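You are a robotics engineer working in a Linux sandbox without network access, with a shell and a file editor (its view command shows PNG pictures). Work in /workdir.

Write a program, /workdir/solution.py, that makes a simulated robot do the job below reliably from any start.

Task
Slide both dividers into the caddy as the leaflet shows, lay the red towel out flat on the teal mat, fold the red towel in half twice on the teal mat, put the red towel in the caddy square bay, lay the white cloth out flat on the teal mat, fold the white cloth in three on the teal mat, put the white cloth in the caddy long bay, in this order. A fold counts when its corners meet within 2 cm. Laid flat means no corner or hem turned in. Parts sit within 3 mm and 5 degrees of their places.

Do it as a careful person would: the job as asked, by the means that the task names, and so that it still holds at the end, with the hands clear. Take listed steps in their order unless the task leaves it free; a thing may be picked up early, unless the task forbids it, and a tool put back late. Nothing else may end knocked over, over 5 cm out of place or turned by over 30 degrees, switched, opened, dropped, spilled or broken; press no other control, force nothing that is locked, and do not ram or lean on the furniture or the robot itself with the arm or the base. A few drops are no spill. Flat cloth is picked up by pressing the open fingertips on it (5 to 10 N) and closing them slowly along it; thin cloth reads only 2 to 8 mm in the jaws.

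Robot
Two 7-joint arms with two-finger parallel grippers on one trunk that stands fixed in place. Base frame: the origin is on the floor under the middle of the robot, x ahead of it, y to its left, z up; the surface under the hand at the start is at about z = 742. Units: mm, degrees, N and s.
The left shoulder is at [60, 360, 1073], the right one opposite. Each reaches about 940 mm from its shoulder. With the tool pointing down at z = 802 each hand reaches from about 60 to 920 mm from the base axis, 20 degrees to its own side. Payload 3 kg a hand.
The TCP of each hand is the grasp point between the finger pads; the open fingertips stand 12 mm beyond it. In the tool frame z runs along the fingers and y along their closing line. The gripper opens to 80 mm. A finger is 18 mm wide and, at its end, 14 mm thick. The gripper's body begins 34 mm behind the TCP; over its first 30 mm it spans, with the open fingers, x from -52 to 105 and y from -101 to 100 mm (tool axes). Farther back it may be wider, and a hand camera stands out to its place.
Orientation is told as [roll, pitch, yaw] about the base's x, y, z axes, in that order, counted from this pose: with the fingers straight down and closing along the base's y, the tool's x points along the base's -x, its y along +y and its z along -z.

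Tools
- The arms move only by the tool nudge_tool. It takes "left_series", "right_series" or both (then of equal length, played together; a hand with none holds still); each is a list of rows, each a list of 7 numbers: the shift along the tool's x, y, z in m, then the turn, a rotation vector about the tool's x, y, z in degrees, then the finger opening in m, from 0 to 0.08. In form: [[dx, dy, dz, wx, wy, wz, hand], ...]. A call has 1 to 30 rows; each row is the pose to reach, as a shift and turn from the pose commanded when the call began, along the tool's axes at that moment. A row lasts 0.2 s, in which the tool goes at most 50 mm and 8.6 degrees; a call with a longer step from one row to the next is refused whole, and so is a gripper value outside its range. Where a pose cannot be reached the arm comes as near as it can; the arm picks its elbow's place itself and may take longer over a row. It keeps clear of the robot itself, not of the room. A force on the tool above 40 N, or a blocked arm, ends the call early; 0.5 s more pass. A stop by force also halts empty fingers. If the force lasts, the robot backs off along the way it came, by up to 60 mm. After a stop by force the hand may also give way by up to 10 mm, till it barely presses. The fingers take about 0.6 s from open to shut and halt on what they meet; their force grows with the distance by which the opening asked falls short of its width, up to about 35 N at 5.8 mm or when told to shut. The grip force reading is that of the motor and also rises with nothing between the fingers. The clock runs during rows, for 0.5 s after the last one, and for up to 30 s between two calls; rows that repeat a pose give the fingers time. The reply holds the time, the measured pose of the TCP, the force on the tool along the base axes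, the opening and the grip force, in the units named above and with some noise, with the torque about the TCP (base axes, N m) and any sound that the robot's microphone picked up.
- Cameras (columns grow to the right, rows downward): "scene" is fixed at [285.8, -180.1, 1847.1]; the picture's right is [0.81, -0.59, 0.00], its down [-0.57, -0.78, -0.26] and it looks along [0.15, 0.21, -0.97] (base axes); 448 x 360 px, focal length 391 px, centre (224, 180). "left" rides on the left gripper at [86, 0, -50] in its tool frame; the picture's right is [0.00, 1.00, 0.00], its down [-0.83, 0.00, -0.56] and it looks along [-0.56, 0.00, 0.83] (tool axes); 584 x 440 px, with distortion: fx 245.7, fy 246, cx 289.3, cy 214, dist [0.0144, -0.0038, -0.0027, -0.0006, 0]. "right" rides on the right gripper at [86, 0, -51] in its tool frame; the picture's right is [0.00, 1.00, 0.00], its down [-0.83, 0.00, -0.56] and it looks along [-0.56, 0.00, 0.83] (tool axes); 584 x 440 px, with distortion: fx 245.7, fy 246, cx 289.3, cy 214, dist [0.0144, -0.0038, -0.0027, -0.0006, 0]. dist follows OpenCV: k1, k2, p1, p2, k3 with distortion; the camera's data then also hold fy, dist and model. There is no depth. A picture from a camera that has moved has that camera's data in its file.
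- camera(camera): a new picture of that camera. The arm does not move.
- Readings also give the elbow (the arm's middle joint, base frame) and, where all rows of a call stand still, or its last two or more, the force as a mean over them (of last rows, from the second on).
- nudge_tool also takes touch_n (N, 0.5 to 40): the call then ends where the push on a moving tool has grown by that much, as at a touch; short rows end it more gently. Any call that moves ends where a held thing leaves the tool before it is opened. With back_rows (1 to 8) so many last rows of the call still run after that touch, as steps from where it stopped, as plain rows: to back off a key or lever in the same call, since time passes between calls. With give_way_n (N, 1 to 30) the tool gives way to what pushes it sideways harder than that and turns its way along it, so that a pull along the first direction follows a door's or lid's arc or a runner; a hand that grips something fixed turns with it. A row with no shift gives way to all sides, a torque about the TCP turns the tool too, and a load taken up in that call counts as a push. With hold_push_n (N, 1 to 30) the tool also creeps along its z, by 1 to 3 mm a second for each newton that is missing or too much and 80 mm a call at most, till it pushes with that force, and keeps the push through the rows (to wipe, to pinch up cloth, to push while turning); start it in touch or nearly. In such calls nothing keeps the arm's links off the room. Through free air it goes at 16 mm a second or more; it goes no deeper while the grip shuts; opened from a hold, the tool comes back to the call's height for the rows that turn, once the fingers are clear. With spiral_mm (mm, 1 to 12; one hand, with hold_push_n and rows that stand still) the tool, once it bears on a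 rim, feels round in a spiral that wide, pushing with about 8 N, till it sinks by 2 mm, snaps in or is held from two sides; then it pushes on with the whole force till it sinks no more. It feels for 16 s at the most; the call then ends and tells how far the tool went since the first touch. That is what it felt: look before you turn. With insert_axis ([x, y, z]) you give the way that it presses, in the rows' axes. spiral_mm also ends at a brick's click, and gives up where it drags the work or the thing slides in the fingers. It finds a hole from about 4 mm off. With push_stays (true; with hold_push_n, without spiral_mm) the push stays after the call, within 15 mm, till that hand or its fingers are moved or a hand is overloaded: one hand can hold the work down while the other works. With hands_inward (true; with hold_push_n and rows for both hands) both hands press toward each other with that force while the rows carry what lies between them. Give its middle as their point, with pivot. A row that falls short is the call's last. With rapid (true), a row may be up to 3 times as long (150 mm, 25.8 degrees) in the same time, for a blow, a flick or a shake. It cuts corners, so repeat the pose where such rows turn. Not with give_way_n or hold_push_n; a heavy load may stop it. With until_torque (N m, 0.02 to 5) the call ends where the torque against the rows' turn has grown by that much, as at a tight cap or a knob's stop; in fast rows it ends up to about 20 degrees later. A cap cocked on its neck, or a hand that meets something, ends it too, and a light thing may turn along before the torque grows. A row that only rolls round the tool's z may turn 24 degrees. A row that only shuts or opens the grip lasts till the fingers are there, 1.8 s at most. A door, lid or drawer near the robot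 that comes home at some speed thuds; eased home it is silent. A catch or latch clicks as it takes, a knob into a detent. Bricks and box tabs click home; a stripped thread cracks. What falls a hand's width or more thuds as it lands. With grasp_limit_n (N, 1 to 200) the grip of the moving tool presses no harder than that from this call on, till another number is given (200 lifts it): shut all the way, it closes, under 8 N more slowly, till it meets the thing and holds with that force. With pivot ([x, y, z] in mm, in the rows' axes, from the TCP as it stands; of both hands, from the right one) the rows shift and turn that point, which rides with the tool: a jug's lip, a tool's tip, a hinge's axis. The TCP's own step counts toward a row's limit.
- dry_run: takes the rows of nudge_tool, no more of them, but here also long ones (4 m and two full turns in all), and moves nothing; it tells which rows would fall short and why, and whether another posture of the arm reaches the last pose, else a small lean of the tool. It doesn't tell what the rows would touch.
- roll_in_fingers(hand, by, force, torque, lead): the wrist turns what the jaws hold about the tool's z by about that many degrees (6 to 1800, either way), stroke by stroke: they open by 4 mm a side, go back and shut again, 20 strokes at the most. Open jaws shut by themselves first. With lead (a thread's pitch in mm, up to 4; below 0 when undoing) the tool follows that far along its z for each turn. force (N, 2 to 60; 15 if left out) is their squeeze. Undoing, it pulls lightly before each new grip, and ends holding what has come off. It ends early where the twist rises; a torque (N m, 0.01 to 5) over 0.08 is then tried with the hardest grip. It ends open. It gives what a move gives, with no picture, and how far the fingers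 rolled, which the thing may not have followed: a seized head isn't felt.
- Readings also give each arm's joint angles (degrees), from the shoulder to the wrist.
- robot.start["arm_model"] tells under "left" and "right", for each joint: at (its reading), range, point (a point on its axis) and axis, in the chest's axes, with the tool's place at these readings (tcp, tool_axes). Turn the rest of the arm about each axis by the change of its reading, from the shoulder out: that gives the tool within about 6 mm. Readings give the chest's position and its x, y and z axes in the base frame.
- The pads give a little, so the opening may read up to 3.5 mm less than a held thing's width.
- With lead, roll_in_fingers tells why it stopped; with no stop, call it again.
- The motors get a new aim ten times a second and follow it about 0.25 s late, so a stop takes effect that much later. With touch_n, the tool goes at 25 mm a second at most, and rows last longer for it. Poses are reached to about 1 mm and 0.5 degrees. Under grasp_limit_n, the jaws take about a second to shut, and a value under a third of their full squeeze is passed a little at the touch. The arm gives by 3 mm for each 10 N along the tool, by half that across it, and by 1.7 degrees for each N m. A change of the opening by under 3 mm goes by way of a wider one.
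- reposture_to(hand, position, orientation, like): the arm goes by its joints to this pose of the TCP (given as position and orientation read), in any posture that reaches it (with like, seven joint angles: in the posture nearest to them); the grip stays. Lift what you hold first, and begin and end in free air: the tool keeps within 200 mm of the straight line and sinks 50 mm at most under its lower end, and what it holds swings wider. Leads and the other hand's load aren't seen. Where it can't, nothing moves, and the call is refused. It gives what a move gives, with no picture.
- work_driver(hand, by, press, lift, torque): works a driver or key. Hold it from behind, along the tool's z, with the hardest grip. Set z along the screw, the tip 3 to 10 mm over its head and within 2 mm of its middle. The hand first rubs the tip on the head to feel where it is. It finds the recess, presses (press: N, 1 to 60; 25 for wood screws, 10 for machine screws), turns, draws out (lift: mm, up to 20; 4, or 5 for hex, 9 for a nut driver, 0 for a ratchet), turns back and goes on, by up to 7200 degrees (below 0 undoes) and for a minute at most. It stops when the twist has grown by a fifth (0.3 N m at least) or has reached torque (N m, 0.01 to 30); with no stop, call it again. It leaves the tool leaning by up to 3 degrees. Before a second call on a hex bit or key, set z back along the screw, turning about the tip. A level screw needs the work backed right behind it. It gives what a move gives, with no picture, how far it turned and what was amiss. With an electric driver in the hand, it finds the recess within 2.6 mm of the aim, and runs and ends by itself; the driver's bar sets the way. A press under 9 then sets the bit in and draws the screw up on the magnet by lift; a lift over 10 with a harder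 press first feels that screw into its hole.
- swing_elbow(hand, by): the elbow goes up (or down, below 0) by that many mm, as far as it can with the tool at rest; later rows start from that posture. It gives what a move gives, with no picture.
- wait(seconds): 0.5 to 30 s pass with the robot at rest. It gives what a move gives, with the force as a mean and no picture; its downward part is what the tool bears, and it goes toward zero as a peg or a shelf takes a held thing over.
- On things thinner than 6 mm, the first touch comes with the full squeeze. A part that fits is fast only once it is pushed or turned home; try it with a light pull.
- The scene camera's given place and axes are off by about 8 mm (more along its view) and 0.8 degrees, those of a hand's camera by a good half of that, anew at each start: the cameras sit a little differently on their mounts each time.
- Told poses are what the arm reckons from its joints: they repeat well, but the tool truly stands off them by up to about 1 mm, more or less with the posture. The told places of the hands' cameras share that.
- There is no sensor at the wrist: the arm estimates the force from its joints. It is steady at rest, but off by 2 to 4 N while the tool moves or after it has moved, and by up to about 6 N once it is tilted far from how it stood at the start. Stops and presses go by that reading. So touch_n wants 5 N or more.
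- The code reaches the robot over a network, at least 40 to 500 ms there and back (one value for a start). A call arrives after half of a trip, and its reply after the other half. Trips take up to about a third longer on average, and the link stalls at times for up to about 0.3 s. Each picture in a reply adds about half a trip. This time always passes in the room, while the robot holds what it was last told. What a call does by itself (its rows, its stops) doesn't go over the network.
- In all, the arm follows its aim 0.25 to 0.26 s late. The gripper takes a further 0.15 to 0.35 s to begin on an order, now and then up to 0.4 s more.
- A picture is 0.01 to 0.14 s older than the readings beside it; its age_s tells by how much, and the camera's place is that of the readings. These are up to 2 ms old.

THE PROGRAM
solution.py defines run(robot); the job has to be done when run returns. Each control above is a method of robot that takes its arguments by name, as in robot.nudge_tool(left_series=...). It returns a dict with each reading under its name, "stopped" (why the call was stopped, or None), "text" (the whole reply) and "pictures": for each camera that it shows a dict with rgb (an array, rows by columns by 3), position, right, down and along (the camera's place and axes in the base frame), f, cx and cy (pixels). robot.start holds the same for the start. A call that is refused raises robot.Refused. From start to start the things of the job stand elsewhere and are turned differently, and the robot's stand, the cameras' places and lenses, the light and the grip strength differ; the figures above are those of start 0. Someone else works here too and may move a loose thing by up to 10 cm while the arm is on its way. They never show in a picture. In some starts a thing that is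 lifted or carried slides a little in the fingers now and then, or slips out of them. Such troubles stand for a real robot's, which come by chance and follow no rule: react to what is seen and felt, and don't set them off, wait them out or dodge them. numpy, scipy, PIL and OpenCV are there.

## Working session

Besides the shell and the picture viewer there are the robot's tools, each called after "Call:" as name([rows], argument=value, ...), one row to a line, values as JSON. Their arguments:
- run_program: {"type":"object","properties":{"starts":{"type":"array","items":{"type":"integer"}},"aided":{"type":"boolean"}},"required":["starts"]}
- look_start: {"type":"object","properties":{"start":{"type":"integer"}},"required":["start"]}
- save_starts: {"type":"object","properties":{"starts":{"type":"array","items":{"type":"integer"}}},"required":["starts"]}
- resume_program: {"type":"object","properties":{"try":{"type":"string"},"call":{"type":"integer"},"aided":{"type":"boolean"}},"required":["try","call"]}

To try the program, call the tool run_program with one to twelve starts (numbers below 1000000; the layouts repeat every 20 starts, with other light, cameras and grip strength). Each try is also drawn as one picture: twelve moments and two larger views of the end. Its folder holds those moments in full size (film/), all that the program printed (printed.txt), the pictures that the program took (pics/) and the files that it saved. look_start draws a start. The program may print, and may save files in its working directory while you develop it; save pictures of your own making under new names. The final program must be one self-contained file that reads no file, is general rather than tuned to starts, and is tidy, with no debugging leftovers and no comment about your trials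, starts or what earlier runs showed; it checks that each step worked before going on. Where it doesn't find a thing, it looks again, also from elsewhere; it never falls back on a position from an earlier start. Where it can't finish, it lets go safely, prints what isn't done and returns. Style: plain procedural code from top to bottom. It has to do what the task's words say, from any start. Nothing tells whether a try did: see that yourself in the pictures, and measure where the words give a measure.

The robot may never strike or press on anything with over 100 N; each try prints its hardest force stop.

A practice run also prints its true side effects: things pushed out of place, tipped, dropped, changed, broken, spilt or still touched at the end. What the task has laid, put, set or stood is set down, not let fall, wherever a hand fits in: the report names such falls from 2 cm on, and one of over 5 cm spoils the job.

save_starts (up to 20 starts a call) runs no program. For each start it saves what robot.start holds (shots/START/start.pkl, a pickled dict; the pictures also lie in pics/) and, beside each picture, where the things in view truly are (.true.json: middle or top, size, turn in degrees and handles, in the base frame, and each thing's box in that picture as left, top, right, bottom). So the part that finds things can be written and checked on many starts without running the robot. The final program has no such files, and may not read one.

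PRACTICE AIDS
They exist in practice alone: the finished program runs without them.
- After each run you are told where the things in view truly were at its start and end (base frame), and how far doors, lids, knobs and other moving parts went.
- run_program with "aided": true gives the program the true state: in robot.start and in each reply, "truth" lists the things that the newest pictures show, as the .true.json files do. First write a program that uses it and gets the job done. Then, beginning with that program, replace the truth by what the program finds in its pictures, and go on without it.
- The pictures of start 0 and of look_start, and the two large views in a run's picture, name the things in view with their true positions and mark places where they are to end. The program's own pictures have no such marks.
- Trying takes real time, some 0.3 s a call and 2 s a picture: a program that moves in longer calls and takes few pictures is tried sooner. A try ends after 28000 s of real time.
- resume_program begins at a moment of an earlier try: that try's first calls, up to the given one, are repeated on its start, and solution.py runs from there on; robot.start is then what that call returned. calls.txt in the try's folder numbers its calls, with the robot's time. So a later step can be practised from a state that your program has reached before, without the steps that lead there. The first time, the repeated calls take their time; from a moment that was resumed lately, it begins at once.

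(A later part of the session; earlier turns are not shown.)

Call:
run_program(starts=[0,1,2,3,4,5,6,8,9,10,13,16], aided=true)

```text
start 0: the program ran to its end; ended at 753 s after 319 calls; force stops 0; side effects: none; picture: runs/044_start0/film.png
truly, at the start (base frame, mm): long divider middle [510.0, 476.0, 769.0], turned -90.0 degrees; short divider middle [510.0, 417.0, 769.0], turned -90.0 degrees; red towel middle [449.0, 309.0, 756.0], its own corners [[382.0, 377.0, 753.0], [386.0, 242.0, 742.0], [508.0, 230.0, 749.0], [533.0, 359.0, 741.0]], 31% lying open; teal mat top [525.0, 40.0, 742.0], turned -90.0 degrees; caddy square bay top [457.0, -232.0, 744.0], turned -90.0 degrees; white cloth middle [624.0, 300.0, 755.0], its own corners [[575.0, 381.0, 741.0], [577.0, 242.0, 741.0], [705.0, 211.0, 741.0], [681.0, 391.0, 741.0]], 36% lying open; caddy long bay top [510.0, -382.0, 744.0], turned -90.0 degrees; caddy middle [510.0, -295.0, 760.0], turned -90.0 degrees; leaflet middle [883.0, -29.0, 873.0], turned -98.0 degrees
truly, at the end (base frame, mm): long divider middle [509.0, -311.0, 769.0], turned -91.0 degrees; short divider middle [555.0, -227.0, 769.0], turned 179.0 degrees; red towel middle [453.0, -223.0, 750.0], its own corners [[364.0, -254.0, 756.0], [392.0, -281.0, 755.0], [405.0, -286.0, 761.0], [379.0, -256.0, 745.0]], 30% lying open; teal mat top [525.0, 40.0, 742.0], turned -90.0 degrees; caddy square bay top [459.0, -226.0, 744.0], turned -91.0 degrees; white cloth middle [521.0, -362.0, 762.0], its own corners [[464.0, -264.0, 775.0], [634.0, -391.0, 745.0], [616.0, -340.0, 745.0], [387.0, -355.0, 744.0]], 37% lying open; caddy long bay top [509.0, -377.0, 744.0], turned -91.0 degrees; caddy middle [510.0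, -290.0, 760.0], turned -91.0 degrees

start 1: the program ran to its end; ended at 740 s after 315 calls; force stops 0; side effects: none; picture: runs/044_start1/film.png
truly, at the start (base frame, mm): long divider middle [510.0, 476.0, 769.0], turned -90.0 degrees; short divider middle [510.0, 417.0, 769.0], turned -90.0 degrees; red towel middle [449.0, 310.0, 756.0], its own corners [[382.0, 377.0, 753.0], [386.0, 243.0, 742.0], [508.0, 230.0, 749.0], [533.0, 359.0, 741.0]], 31% lying open; teal mat top [525.0, 40.0, 742.0], turned -90.0 degrees; caddy square bay top [458.0, -232.0, 744.0], turned -90.0 degrees; white cloth middle [624.0, 300.0, 755.0], its own corners [[575.0, 381.0, 741.0], [577.0, 242.0, 741.0], [705.0, 212.0, 741.0], [681.0, 391.0, 741.0]], 36% lying open; caddy long bay top [510.0, -382.0, 744.0], turned -90.0 degrees; caddy middle [510.0, -295.0, 760.0], turned -90.0 degrees; leaflet middle [869.0, -161.0, 873.0], turned -82.0 degrees; stock carton middle [915.0, 500.0, 795.0], turned -94.0 degrees
truly, at the end (base frame, mm): long divider middle [510.0, -300.0, 769.0], turned -93.0 degrees; short divider middle [558.0, -218.0, 769.0], turned 178.0 degrees; red towel middle [478.0, 71.0, 747.0], its own corners [[450.0, 199.0, 745.0], [429.0, -10.0, 743.0], [567.0, -70.0, 743.0], [590.0, 184.0, 743.0]], 76% lying open; teal mat top [525.0, 40.0, 742.0], turned -90.0 degrees; caddy square bay top [461.0, -214.0, 744.0], turned -93.0 degrees; white cloth middle [495.0, -318.0, 764.0], its own corners [[384.0, -212.0, 746.0], [454.0, -305.0, 794.0], [627.0, -360.0, 754.0], [376.0, -355.0, 745.0]], 50% lying open; caddy long bay top [506.0, -366.0, 744.0], turned -93.0 degrees; caddy middle [510.0, -279.0, 760.0], turned -93.0 degrees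; leaflet middle [869.0, -161.0, 873.0], turned -82.0 degrees
red towel: stopped in row 1 (left hand): the arm was blocked; the commanded pose is now the measured one
FAILED red it does not lie flat

start 2: the program ran to its end; ended at 739 s after 354 calls; force stops 0; side effects: none; picture: runs/044_start2/film.png
truly, at the start (base frame, mm): long divider middle [510.0, 476.0, 769.0], turned -90.0 degrees; short divider middle [510.0, 417.0, 769.0], turned -90.0 degrees; red towel middle [449.0, 310.0, 756.0], its own corners [[382.0, 377.0, 753.0], [386.0, 243.0, 742.0], [508.0, 230.0, 749.0], [533.0, 359.0, 741.0]], 31% lying open; teal mat top [525.0, 40.0, 742.0], turned -90.0 degrees; caddy square bay top [458.0, -232.0, 744.0], turned -90.0 degrees; white cloth middle [624.0, 300.0, 755.0], its own corners [[575.0, 381.0, 741.0], [577.0, 242.0, 741.0], [705.0, 212.0, 741.0], [681.0, 391.0, 741.0]], 36% lying open; caddy long bay top [510.0, -382.0, 744.0], turned -90.0 degrees; caddy middle [510.0, -295.0, 760.0], turned -90.0 degrees
truly, at the end (base frame, mm): long divider middle [509.0, -311.0, 769.0], turned -91.0 degrees; short divider middle [556.0, -228.0, 769.0], turned 179.0 degrees; red towel middle [412.0, -212.0, 761.0], its own corners [[437.0, -124.0, 741.0], [312.0, -291.0, 741.0], [394.0, -264.0, 751.0], [380.0, -251.0, 745.0]], 39% lying open; teal mat top [525.0, 40.0, 742.0], turned -90.0 degrees; caddy square bay top [458.0, -227.0, 744.0], turned -91.0 degrees; white cloth middle [516.0, -384.0, 754.0], its own corners [[414.0, -354.0, 757.0], [630.0, -395.0, 745.0], [639.0, -347.0, 749.0], [401.0, -347.0, 765.0]], 33% lying open; caddy long bay top [508.0, -377.0, 744.0], turned -91.0 degrees; caddy middle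 [509.0, -290.0, 760.0], turned -91.0 degrees
white cloth: stopped in row 1 (left hand): the arm was blocked (upper arm on something outside); the commanded pose is now the measured one

start 3: the program ran to its end; ended at 705 s after 338 calls; force stops 2, the hardest at 40 N; side effects: none; picture: runs/044_start3/film.png
truly, at the start (base frame, mm): long divider middle [510.0, 476.0, 769.0], turned -90.0 degrees; short divider middle [510.0, 417.0, 769.0], turned -90.0 degrees; red towel middle [449.0, 309.0, 756.0], its own corners [[382.0, 377.0, 753.0], [386.0, 242.0, 742.0], [508.0, 230.0, 749.0], [533.0, 359.0, 741.0]], 31% lying open; teal mat top [525.0, 40.0, 742.0], turned -90.0 degrees; caddy square bay top [457.0, -232.0, 744.0], turned -90.0 degrees; white cloth middle [624.0, 300.0, 755.0], its own corners [[575.0, 381.0, 741.0], [577.0, 242.0, 741.0], [705.0, 211.0, 741.0], [681.0, 391.0, 741.0]], 36% lying open; caddy long bay top [510.0, -382.0, 744.0], turned -90.0 degrees; caddy middle [510.0, -295.0, 760.0], turned -90.0 degrees; leaflet middle [865.0, 2.0, 873.0], turned -102.0 degrees; stock carton middle [915.0, 500.0, 795.0], turned -94.0 degrees
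truly, at the end (base frame, mm): long divider middle [511.0, -315.0, 769.0], turned -90.0 degrees; short divider middle [556.0, -231.0, 769.0], turned -180.0 degrees; red towel middle [367.0, 62.0, 752.0], its own corners [[394.0, 193.0, 743.0], [348.0, -60.0, 742.0], [345.0, -65.0, 761.0], [384.0, 177.0, 751.0]], 27% lying open; teal mat top [525.0, 40.0, 742.0], turned -90.0 degrees; caddy square bay top [457.0, -232.0, 744.0], turned -90.0 degrees; white cloth middle [519.0, -394.0, 762.0], its own corners [[470.0, -274.0, 780.0], [643.0, -404.0, 748.0], [631.0, -405.0, 782.0], [380.0, -391.0, 749.0]], 41% lying open; caddy long bay top [510.0, -382.0, 744.0], turned -90.0 degrees; caddy middle [510.0, -295.0, 760.0], turned -90.0 degrees
red towel: stopped in row 1 (left hand): the arm was blocked (upper arm on something outside); the commanded pose is now the measured one
red towel: stopped in row 1 (left hand): the arm was blocked; the commanded pose is now the measured one
FAILED red it does not lie flat

start 4: the program ran to its end; ended at 888 s after 409 calls; force stops 1, the hardest at 40 N; side effects: pressed on annex west shelf with the arm or base; picture: runs/044_start4/film.png
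truly, at the start (base frame, mm): long divider middle [510.0, 476.0, 769.0], turned -90.0 degrees; short divider middle [510.0, 417.0, 769.0], turned -90.0 degrees; red towel middle [449.0, 310.0, 756.0], its own corners [[382.0, 377.0, 753.0], [386.0, 243.0, 742.0], [508.0, 230.0, 749.0], [533.0, 359.0, 741.0]], 31% lying open; teal mat top [525.0, 40.0, 742.0], turned -90.0 degrees; caddy square bay top [458.0, -232.0, 744.0], turned -90.0 degrees; white cloth middle [624.0, 300.0, 755.0], its own corners [[575.0, 381.0, 741.0], [577.0, 242.0, 741.0], [705.0, 212.0, 741.0], [681.0, 391.0, 741.0]], 36% lying open; caddy long bay top [510.0, -382.0, 744.0], turned -90.0 degrees; caddy middle [510.0, -295.0, 760.0], turned -90.0 degrees
truly, at the end (base frame, mm): long divider middle [510.0, -306.0, 769.0], turned -92.0 degrees; short divider middle [557.0, -223.0, 769.0], turned 179.0 degrees; red towel middle [400.0, -16.0, 751.0], its own corners [[380.0, 137.0, 743.0], [411.0, -114.0, 743.0], [469.0, -131.0, 741.0], [421.0, 72.0, 743.0]], 31% lying open; teal mat top [525.0, 40.0, 742.0], turned -90.0 degrees; caddy square bay top [459.0, -220.0, 744.0], turned -92.0 degrees; white cloth middle [513.0, -370.0, 755.0], its own corners [[392.0, -354.0, 745.0], [614.0, -392.0, 744.0], [621.0, -334.0, 755.0], [389.0, -340.0, 745.0]], 32% lying open; caddy long bay top [507.0, -372.0, 744.0], turned -92.0 degrees; caddy middle [510.0, -285.0, 760.0], turned -92.0 degrees; leaflet middle [881.0, -134.0, 873.0], turned -95.0 degrees
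short divider: the divider is not in the fingers
red towel: stopped in row 1 (left hand): the arm was blocked (upper arm on something outside); the commanded pose is now the measured one
red towel: stopped in row 1 (left hand): the arm was blocked (upper arm on something outside); the commanded pose is now the measured one
FAILED red it does not lie flat

start 5: the program ran to its end; ended at 749 s after 343 calls; force stops 1, the hardest at 40 N; side effects: none; picture: runs/044_start5/film.png
truly, at the start (base frame, mm): long divider middle [510.0, 476.0, 769.0], turned -90.0 degrees; short divider middle [510.0, 417.0, 769.0], turned -90.0 degrees; red towel middle [449.0, 310.0, 756.0], its own corners [[382.0, 377.0, 753.0], [386.0, 243.0, 742.0], [508.0, 230.0, 749.0], [533.0, 359.0, 741.0]], 31% lying open; teal mat top [525.0, 40.0, 742.0], turned -90.0 degrees; caddy square bay top [458.0, -232.0, 744.0], turned -90.0 degrees; white cloth middle [624.0, 300.0, 755.0], its own corners [[575.0, 381.0, 741.0], [577.0, 242.0, 741.0], [705.0, 212.0, 741.0], [681.0, 391.0, 741.0]], 36% lying open; caddy long bay top [510.0, -382.0, 744.0], turned -90.0 degrees; caddy middle [510.0, -295.0, 760.0], turned -90.0 degrees; leaflet middle [880.0, 42.0, 873.0], turned -87.0 degrees
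truly, at the end (base frame, mm): long divider middle [509.0, -316.0, 769.0], turned -90.0 degrees; short divider middle [554.0, -233.0, 769.0], turned 180.0 degrees; red towel middle [440.0, -227.0, 750.0], its own corners [[379.0, -301.0, 752.0], [378.0, -270.0, 761.0], [396.0, -284.0, 760.0], [363.0, -276.0, 748.0]], 27% lying open; teal mat top [525.0, 40.0, 742.0], turned -90.0 degrees; caddy square bay top [457.0, -232.0, 744.0], turned -90.0 degrees; white cloth middle [533.0, 46.0, 755.0], its own corners [[598.0, 61.0, 742.0], [425.0, -17.0, 756.0], [550.0, 99.0, 770.0], [607.0, 34.0, 743.0]], 29% lying open; caddy long bay top [510.0, -382.0, 744.0], turned -90.0 degrees; caddy middle [510.0, -295.0, 760.0], turned -90.0 degrees
white cloth: stopped in row 1 (left hand): the arm was blocked (upper arm on something outside); the commanded pose is now the measured one
FAILED white it does not lie flat

start 6: the program ran to its end; ended at 850 s after 408 calls; force stops 11, the hardest at 50 N; side effects: none; picture: runs/044_start6/film.png
truly, at the start (base frame, mm): long divider middle [510.0, 476.0, 769.0], turned -90.0 degrees; short divider middle [510.0, 417.0, 769.0], turned -90.0 degrees; red towel middle [449.0, 309.0, 756.0], its own corners [[382.0, 377.0, 753.0], [386.0, 242.0, 742.0], [508.0, 230.0, 749.0], [533.0, 359.0, 741.0]], 31% lying open; teal mat top [525.0, 40.0, 742.0], turned -90.0 degrees; caddy square bay top [457.0, -232.0, 744.0], turned -90.0 degrees; white cloth middle [624.0, 300.0, 755.0], its own corners [[575.0, 381.0, 741.0], [577.0, 242.0, 741.0], [705.0, 211.0, 741.0], [681.0, 391.0, 741.0]], 36% lying open; caddy long bay top [510.0, -382.0, 744.0], turned -90.0 degrees; leaflet middle [825.0,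 55.0, 873.0], turned -90.0 degrees; caddy middle [510.0, -295.0, 760.0], turned -90.0 degrees
truly, at the end (base frame, mm): long divider middle [510.0, -316.0, 769.0], turned -90.0 degrees; short divider middle [555.0, -233.0, 769.0], turned 180.0 degrees; red towel middle [528.0, -57.0, 760.0], its own corners [[615.0, -72.0, 743.0], [479.0, -30.0, 743.0], [513.0, 17.0, 748.0], [611.0, -45.0, 751.0]], 39% lying open; teal mat top [525.0, 40.0, 742.0], turned -90.0 degrees; caddy square bay top [457.0, -232.0, 744.0], turned -90.0 degrees; white cloth middle [477.0, 76.0, 751.0], its own corners [[402.0, 225.0, 744.0], [396.0, -16.0, 743.0], [556.0, -53.0, 777.0], [586.0, 178.0, 743.0]], 78% lying open; caddy long bay top [510.0, -382.0, 744.0], turned -90.0 degrees; caddy middle [510.0, -295.0, 760.0], turned -90.0 degrees
long divider: the long divider stands upside down
long divider: a hand did not get to its place
red towel: stopped in row 1 (left hand): the arm was blocked; the commanded pose is now the measured one
red towel: stopped in row 1 (left hand): the arm was blocked; the commanded pose is now the measured one
red towel: stopped in row 1 (left hand): the arm was blocked; the commanded pose is now the measured one
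FAILED red it does not lie flat
FAILED white it does not lie flat

start 8: the program ran to its end; ended at 802 s after 362 calls; force stops 2, the hardest at 50 N; side effects: none; picture: runs/044_start8/film.png
truly, at the start (base frame, mm): long divider middle [510.0, 476.0, 769.0], turned -90.0 degrees; short divider middle [510.0, 417.0, 769.0], turned -90.0 degrees; red towel middle [449.0, 310.0, 756.0], its own corners [[382.0, 377.0, 753.0], [386.0, 243.0, 742.0], [508.0, 230.0, 749.0], [533.0, 359.0, 741.0]], 31% lying open; teal mat top [525.0, 40.0, 742.0], turned -90.0 degrees; caddy square bay top [458.0, -232.0, 744.0], turned -90.0 degrees; white cloth middle [624.0, 300.0, 755.0], its own corners [[575.0, 381.0, 741.0], [577.0, 242.0, 741.0], [705.0, 212.0, 741.0], [681.0, 391.0, 741.0]], 36% lying open; caddy long bay top [510.0, -382.0, 744.0], turned -90.0 degrees; caddy middle [510.0, -295.0, 760.0], turned -90.0 degrees
truly, at the end (base frame, mm): long divider middle [510.0, -316.0, 769.0], turned -90.0 degrees; short divider middle [555.0, -231.0, 769.0], turned -180.0 degrees; red towel middle [412.0, -217.0, 763.0], its own corners [[369.0, -91.0, 764.0], [311.0, -233.0, 741.0], [412.0, -302.0, 751.0], [373.0, -262.0, 748.0]], 36% lying open; teal mat top [525.0, 40.0, 742.0], turned -90.0 degrees; caddy square bay top [458.0, -232.0, 744.0], turned -90.0 degrees; white cloth middle [464.0, 91.0, 749.0], its own corners [[412.0, 248.0, 750.0], [550.0, 59.0, 743.0], [441.0, -68.0, 743.0], [553.0, 138.0, 742.0]], 50% lying open; caddy long bay top [510.0, -382.0, 744.0], turned -90.0 degrees; caddy middle [510.0, -295.0, 760.0], turned -90.0 degrees
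white cloth: stopped in row 1 (left hand): the arm was blocked; the commanded pose is now the measured one
white cloth: stopped in row 1 (left hand): the arm was blocked (upper arm on something outside); the commanded pose is now the measured one
FAILED white it does not lie flat

start 9: the program ran to its end; ended at 1097 s after 531 calls; force stops 0; side effects: none; picture: runs/044_start9/film.png
truly, at the start (base frame, mm): long divider middle [510.0, 476.0, 769.0], turned -90.0 degrees; short divider middle [510.0, 417.0, 769.0], turned -90.0 degrees; red towel middle [449.0, 309.0, 756.0], its own corners [[382.0, 377.0, 753.0], [386.0, 242.0, 742.0], [508.0, 230.0, 749.0], [533.0, 359.0, 741.0]], 31% lying open; teal mat top [525.0, 40.0, 742.0], turned -90.0 degrees; caddy square bay top [457.0, -232.0, 744.0], turned -90.0 degrees; white cloth middle [624.0, 300.0, 755.0], its own corners [[575.0, 381.0, 741.0], [577.0, 242.0, 741.0], [705.0, 211.0, 741.0], [681.0, 391.0, 741.0]], 36% lying open; caddy long bay top [510.0, -382.0, 744.0], turned -90.0 degrees; leaflet middle [867.0, -61.0, 873.0], turned -94.0 degrees; caddy middle [510.0, -295.0, 760.0], turned -90.0 degrees
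truly, at the end (base frame, mm): long divider middle [510.0, -315.0, 769.0], turned -90.0 degrees; short divider middle [527.0, 67.0, 744.0], turned -90.0 degrees; red towel middle [445.0, -236.0, 756.0], its own corners [[374.0, -295.0, 745.0], [381.0, -285.0, 760.0], [412.0, -317.0, 745.0], [415.0, -243.0, 748.0]], 29% lying open; teal mat top [525.0, 40.0, 742.0], turned -90.0 degrees; caddy square bay top [458.0, -232.0, 744.0], turned -90.0 degrees; white cloth middle [538.0, 8.0, 752.0], its own corners [[644.0, -43.0, 748.0], [586.0, -73.0, 752.0], [443.0, -53.0, 743.0], [582.0, 63.0, 746.0]], 44% lying open; caddy long bay top [510.0, -382.0, 744.0], turned -90.0 degrees; caddy middle [510.0, -295.0, 760.0], turned -90.0 degrees
short divider: the short divider does not go into its slots
FAILED short cap
red towel: stopped in row 1 (left hand): the arm was blocked; the commanded pose is now the measured one
white cloth: stopped in row 1 (left hand): the arm was blocked (upper arm on something outside); the commanded pose is now the measured one
FAILED white it does not lie flat

start 10: the program ran to its end; ended at 822 s after 374 calls; force stops 16, the hardest at 40 N; side effects: none; picture: runs/044_start10/film.png
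truly, at the start (base frame, mm): long divider middle [510.0, 476.0, 769.0], turned -90.0 degrees; short divider middle [510.0, 417.0, 769.0], turned -90.0 degrees; red towel middle [449.0, 309.0, 756.0], its own corners [[382.0, 377.0, 753.0], [386.0, 242.0, 742.0], [508.0, 230.0, 749.0], [533.0, 359.0, 741.0]], 31% lying open; teal mat top [525.0, 40.0, 742.0], turned -90.0 degrees; caddy square bay top [457.0, -232.0, 744.0], turned -90.0 degrees; white cloth middle [624.0, 300.0, 755.0], its own corners [[575.0, 381.0, 741.0], [577.0, 242.0, 741.0], [705.0, 211.0, 741.0], [681.0, 391.0, 741.0]], 36% lying open; caddy long bay top [510.0, -382.0, 744.0], turned -90.0 degrees; caddy middle [510.0, -295.0, 760.0], turned -90.0 degrees; stock carton middle [915.0, 500.0, 795.0], turned -94.0 degrees
truly, at the end (base frame, mm): long divider middle [510.0, -300.0, 769.0], turned -93.0 degrees; short divider middle [559.0, -217.0, 769.0], turned 178.0 degrees; red towel middle [607.0, 63.0, 750.0], its own corners [[501.0, 118.0, 749.0], [534.0, -14.0, 744.0], [592.0, -26.0, 753.0], [608.0, 182.0, 756.0]], 44% lying open; teal mat top [525.0, 40.0, 742.0], turned -90.0 degrees; caddy square bay top [461.0, -213.0, 744.0], turned -93.0 degrees; white cloth middle [507.0, -372.0, 750.0], its own corners [[372.0, -384.0, 745.0], [627.0, -383.0, 744.0], [633.0, -343.0, 751.0], [380.0, -337.0, 761.0]], 32% lying open; caddy long bay top [506.0, -366.0, 744.0], turned -93.0 degrees; caddy middle [510.0, -279.0, 760.0], turned -93.0 degrees; leaflet middle [810.0, -96.0, 873.0], turned -100.0 degrees
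red towel: stopped in row 1 (left hand): the arm was blocked (upper arm on something outside); the commanded pose is now the measured one
FAILED red it does not lie flat

start 13: the program ran to its end; ended at 1001 s after 503 calls; force stops 6, the hardest at 48 N; side effects: none; picture: runs/044_start13/film.png
truly, at the start (base frame, mm): long divider middle [510.0, 476.0, 769.0], turned -90.0 degrees; short divider middle [510.0, 417.0, 769.0], turned -90.0 degrees; red towel middle [449.0, 310.0, 756.0], its own corners [[382.0, 377.0, 753.0], [386.0, 243.0, 742.0], [508.0, 230.0, 749.0], [533.0, 359.0, 741.0]], 31% lying open; teal mat top [525.0, 40.0, 742.0], turned -90.0 degrees; caddy square bay top [458.0, -232.0, 744.0], turned -90.0 degrees; white cloth middle [624.0, 300.0, 755.0], its own corners [[575.0, 381.0, 741.0], [577.0, 242.0, 741.0], [705.0, 212.0, 741.0], [681.0, 391.0, 741.0]], 36% lying open; caddy long bay top [510.0, -382.0, 744.0], turned -90.0 degrees; leaflet middle [813.0, -125.0, 873.0], turned -96.0 degrees; caddy middle [510.0, -295.0, 760.0], turned -90.0 degrees
truly, at the end (base frame, mm): long divider middle [510.0, -316.0, 769.0], turned -90.0 degrees; short divider middle [555.0, -233.0, 769.0], turned -180.0 degrees; red towel middle [389.0, 21.0, 753.0], its own corners [[406.0, 88.0, 744.0], [328.0, 43.0, 766.0], [394.0, -88.0, 743.0], [333.0, 17.0, 741.0]], 23% lying open; teal mat top [525.0, 40.0, 742.0], turned -90.0 degrees; caddy square bay top [458.0, -232.0, 744.0], turned -90.0 degrees; white cloth middle [539.0, -57.0, 757.0], its own corners [[522.0, -32.0, 758.0], [490.0, -12.0, 743.0], [485.0, -12.0, 761.0], [612.0, -5.0, 743.0]], 23% lying open; caddy long bay top [510.0, -382.0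, 744.0], turned -90.0 degrees; caddy middle [510.0, -295.0, 760.0], turned -90.0 degrees
red towel: stopped in row 1 (left hand): the arm was blocked; the commanded pose is now the measured one
FAILED red it does not lie flat
white cloth: stopped in row 1 (left hand): the arm was blocked (upper arm on something outside); the commanded pose is now the measured one
white cloth: stopped in row 1 (left hand): the arm was blocked; the commanded pose is now the measured one
white cloth: stopped in row 1 (left hand): the arm was blocked (upper arm on something outside); the commanded pose is now the measured one
FAILED white it does not lie flat

start 16: the program ran to its end; ended at 838 s after 403 calls; force stops 0; side effects: none; picture: runs/044_start16/film.png
truly, at the start (base frame, mm): long divider middle [510.0, 476.0, 769.0], turned -90.0 degrees; short divider middle [510.0, 417.0, 769.0], turned -90.0 degrees; red towel middle [449.0, 310.0, 756.0], its own corners [[382.0, 377.0, 753.0], [386.0, 243.0, 742.0], [508.0, 230.0, 749.0], [533.0, 359.0, 741.0]], 31% lying open; teal mat top [525.0, 40.0, 742.0], turned -90.0 degrees; caddy square bay top [458.0, -232.0, 744.0], turned -90.0 degrees; white cloth middle [624.0, 300.0, 755.0], its own corners [[575.0, 381.0, 741.0], [577.0, 242.0, 741.0], [705.0, 212.0, 741.0], [681.0, 391.0, 741.0]], 36% lying open; caddy long bay top [510.0, -382.0, 744.0], turned -90.0 degrees; caddy middle [510.0, -295.0, 760.0], turned -90.0 degrees
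truly, at the end (base frame, mm): long divider middle [510.0, -308.0, 769.0], turned -91.0 degrees; short divider middle [557.0, -225.0, 769.0], turned 179.0 degrees; red towel middle [440.0, -233.0, 753.0], its own corners [[369.0, -305.0, 745.0], [381.0, -281.0, 770.0], [400.0, -289.0, 761.0], [399.0, -249.0, 745.0]], 28% lying open; teal mat top [525.0, 40.0, 742.0], turned -90.0 degrees; caddy square bay top [459.0, -223.0, 744.0], turned -91.0 degrees; white cloth middle [525.0, -371.0, 755.0], its own corners [[426.0, -319.0, 779.0], [607.0, -372.0, 745.0], [631.0, -345.0, 755.0], [399.0, -355.0, 744.0]], 36% lying open; caddy long bay top [508.0, -374.0, 744.0], turned -91.0 degrees; caddy middle [510.0, -287.0, 760.0], turned -91.0 degrees
red towel: stopped in row 1 (left hand): the arm was blocked (upper arm on something outside); the commanded pose is now the measured one
```

```bash
cd /workdir; for d in $(ls -d runs/044_* | sort -t t -k3 -n); do echo "== $d: $(grep -E "DONE|FAILED|BADFOLD|NOTFLAT|TROUBLE" $d/log.txt | cut -c1-70 | tr '\n' ' ')"; done
```

```text
== runs/044_start0: [62|83] DONE survey [125|188] DONE long [186|293] DONE short [472|1236] DONE red [752|2046] DONE white 
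== runs/044_start1: [61|84] DONE survey [123|184] DONE long [184|284] DONE short [317|715] TROUBLE stopped in row 1 (left hand): the arm was blocked; t [508|1300] FAILED red it does not lie flat [739|2118] DONE white 
== runs/044_start2: [55|75] DONE survey [111|171] DONE long [163|262] DONE short [413|1055] DONE red [511|1357] TROUBLE stopped in row 1 (left hand): the arm was blocked ( [739|2080] DONE white 
== runs/044_start3: [52|70] DONE survey [104|159] DONE long [153|244] DONE short [275|651] TROUBLE stopped in row 1 (left hand): the arm was blocked (u [477|1275] TROUBLE stopped in row 1 (left hand): the arm was blocked;  [507|1363] FAILED red it does not lie flat [705|2031] DONE white 
== runs/044_start4: [60|80] DONE survey [194|300] DONE long [222|342] TROUBLE aim the divider is not in the fingers [222|342] TROUBLE the divider is not in the fingers [282|447] DONE short [413|886] TROUBLE stopped in row 1 (left hand): the arm was blocked (u [616|1520] TROUBLE stopped in row 1 (left hand): the arm was blocked ( [633|1553] FAILED red it does not lie flat [888|2459] DONE white 
== runs/044_start5: [57|75] DONE survey [117|172] DONE long [172|266] DONE short [441|1077] DONE red [545|1383] TROUBLE stopped in row 1 (left hand): the arm was blocked ( [746|2021] FAILED white it does not lie flat 
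== runs/044_start6: [54|76] DONE survey [67|95] TROUBLE the long divider stands upside down [102|153] TROUBLE a hand did not get to its place [198|309] DONE long [250|401] DONE short [369|827] TROUBLE stopped in row 1 (left hand): the arm was blocked; t [445|1172] TROUBLE stopped in row 1 (left hand): the arm was blocked;  [521|1460] TROUBLE stopped in row 1 (left hand): the arm was blocked;  [578|1642] FAILED red it does not lie flat [847|2550] FAILED white it does not lie flat 
== runs/044_start8: [61|84] DONE survey [120|187] DONE long [177|284] DONE short [467|1183] DONE red [566|1495] TROUBLE stopped in row 1 (left hand): the arm was blocked;  [641|1773] TROUBLE stopped in row 1 (left hand): the arm was blocked ( [798|2348] FAILED white it does not lie flat 
== runs/044_start9: [57|77] DONE survey [112|175] DONE long [281|512] TROUBLE the short divider does not go into its slots [312|558] FAILED short cap [460|1137] TROUBLE stopped in row 1 (left hand): the arm was blocked;  [647|1690] NOTFLAT [764|2098] DONE red [864|2403] TROUBLE stopped in row 1 (left hand): the arm was blocked ( [1094|3240] FAILED white it does not lie flat 
== runs/044_start10: [61|83] DONE survey [120|174] DONE long [177|264] DONE short [298|645] TROUBLE stopped in row 1 (left hand): the arm was blocked (u [459|1090] FAILED red it does not lie flat [821|2259] DONE white 
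== runs/044_start13: [52|74] DONE survey [102|164] DONE long [173|295] DONE short [293|725] TROUBLE stopped in row 1 (left hand): the arm was blocked; t [436|1139] FAILED red it does not lie flat [706|2200] NOTFLAT [745|2336] BADFOLD [789|2563] TROUBLE stopped in row 1 (left hand): the arm was blocked ( [842|2778] TROUBLE stopped in row 1 (left hand): the arm was blocked;  [909|3108] TROUBLE stopped in row 1 (left hand): the arm was blocked ( [998|3477] FAILED white it does not lie flat 
== runs/044_start16: [56|75] DONE survey [110|166] DONE long [161|250] DONE short [279|640] TROUBLE stopped in row 1 (left hand): the arm was blocked (u [462|1187] NOTFLAT [592|1619] DONE red [838|2322] DONE white 
```

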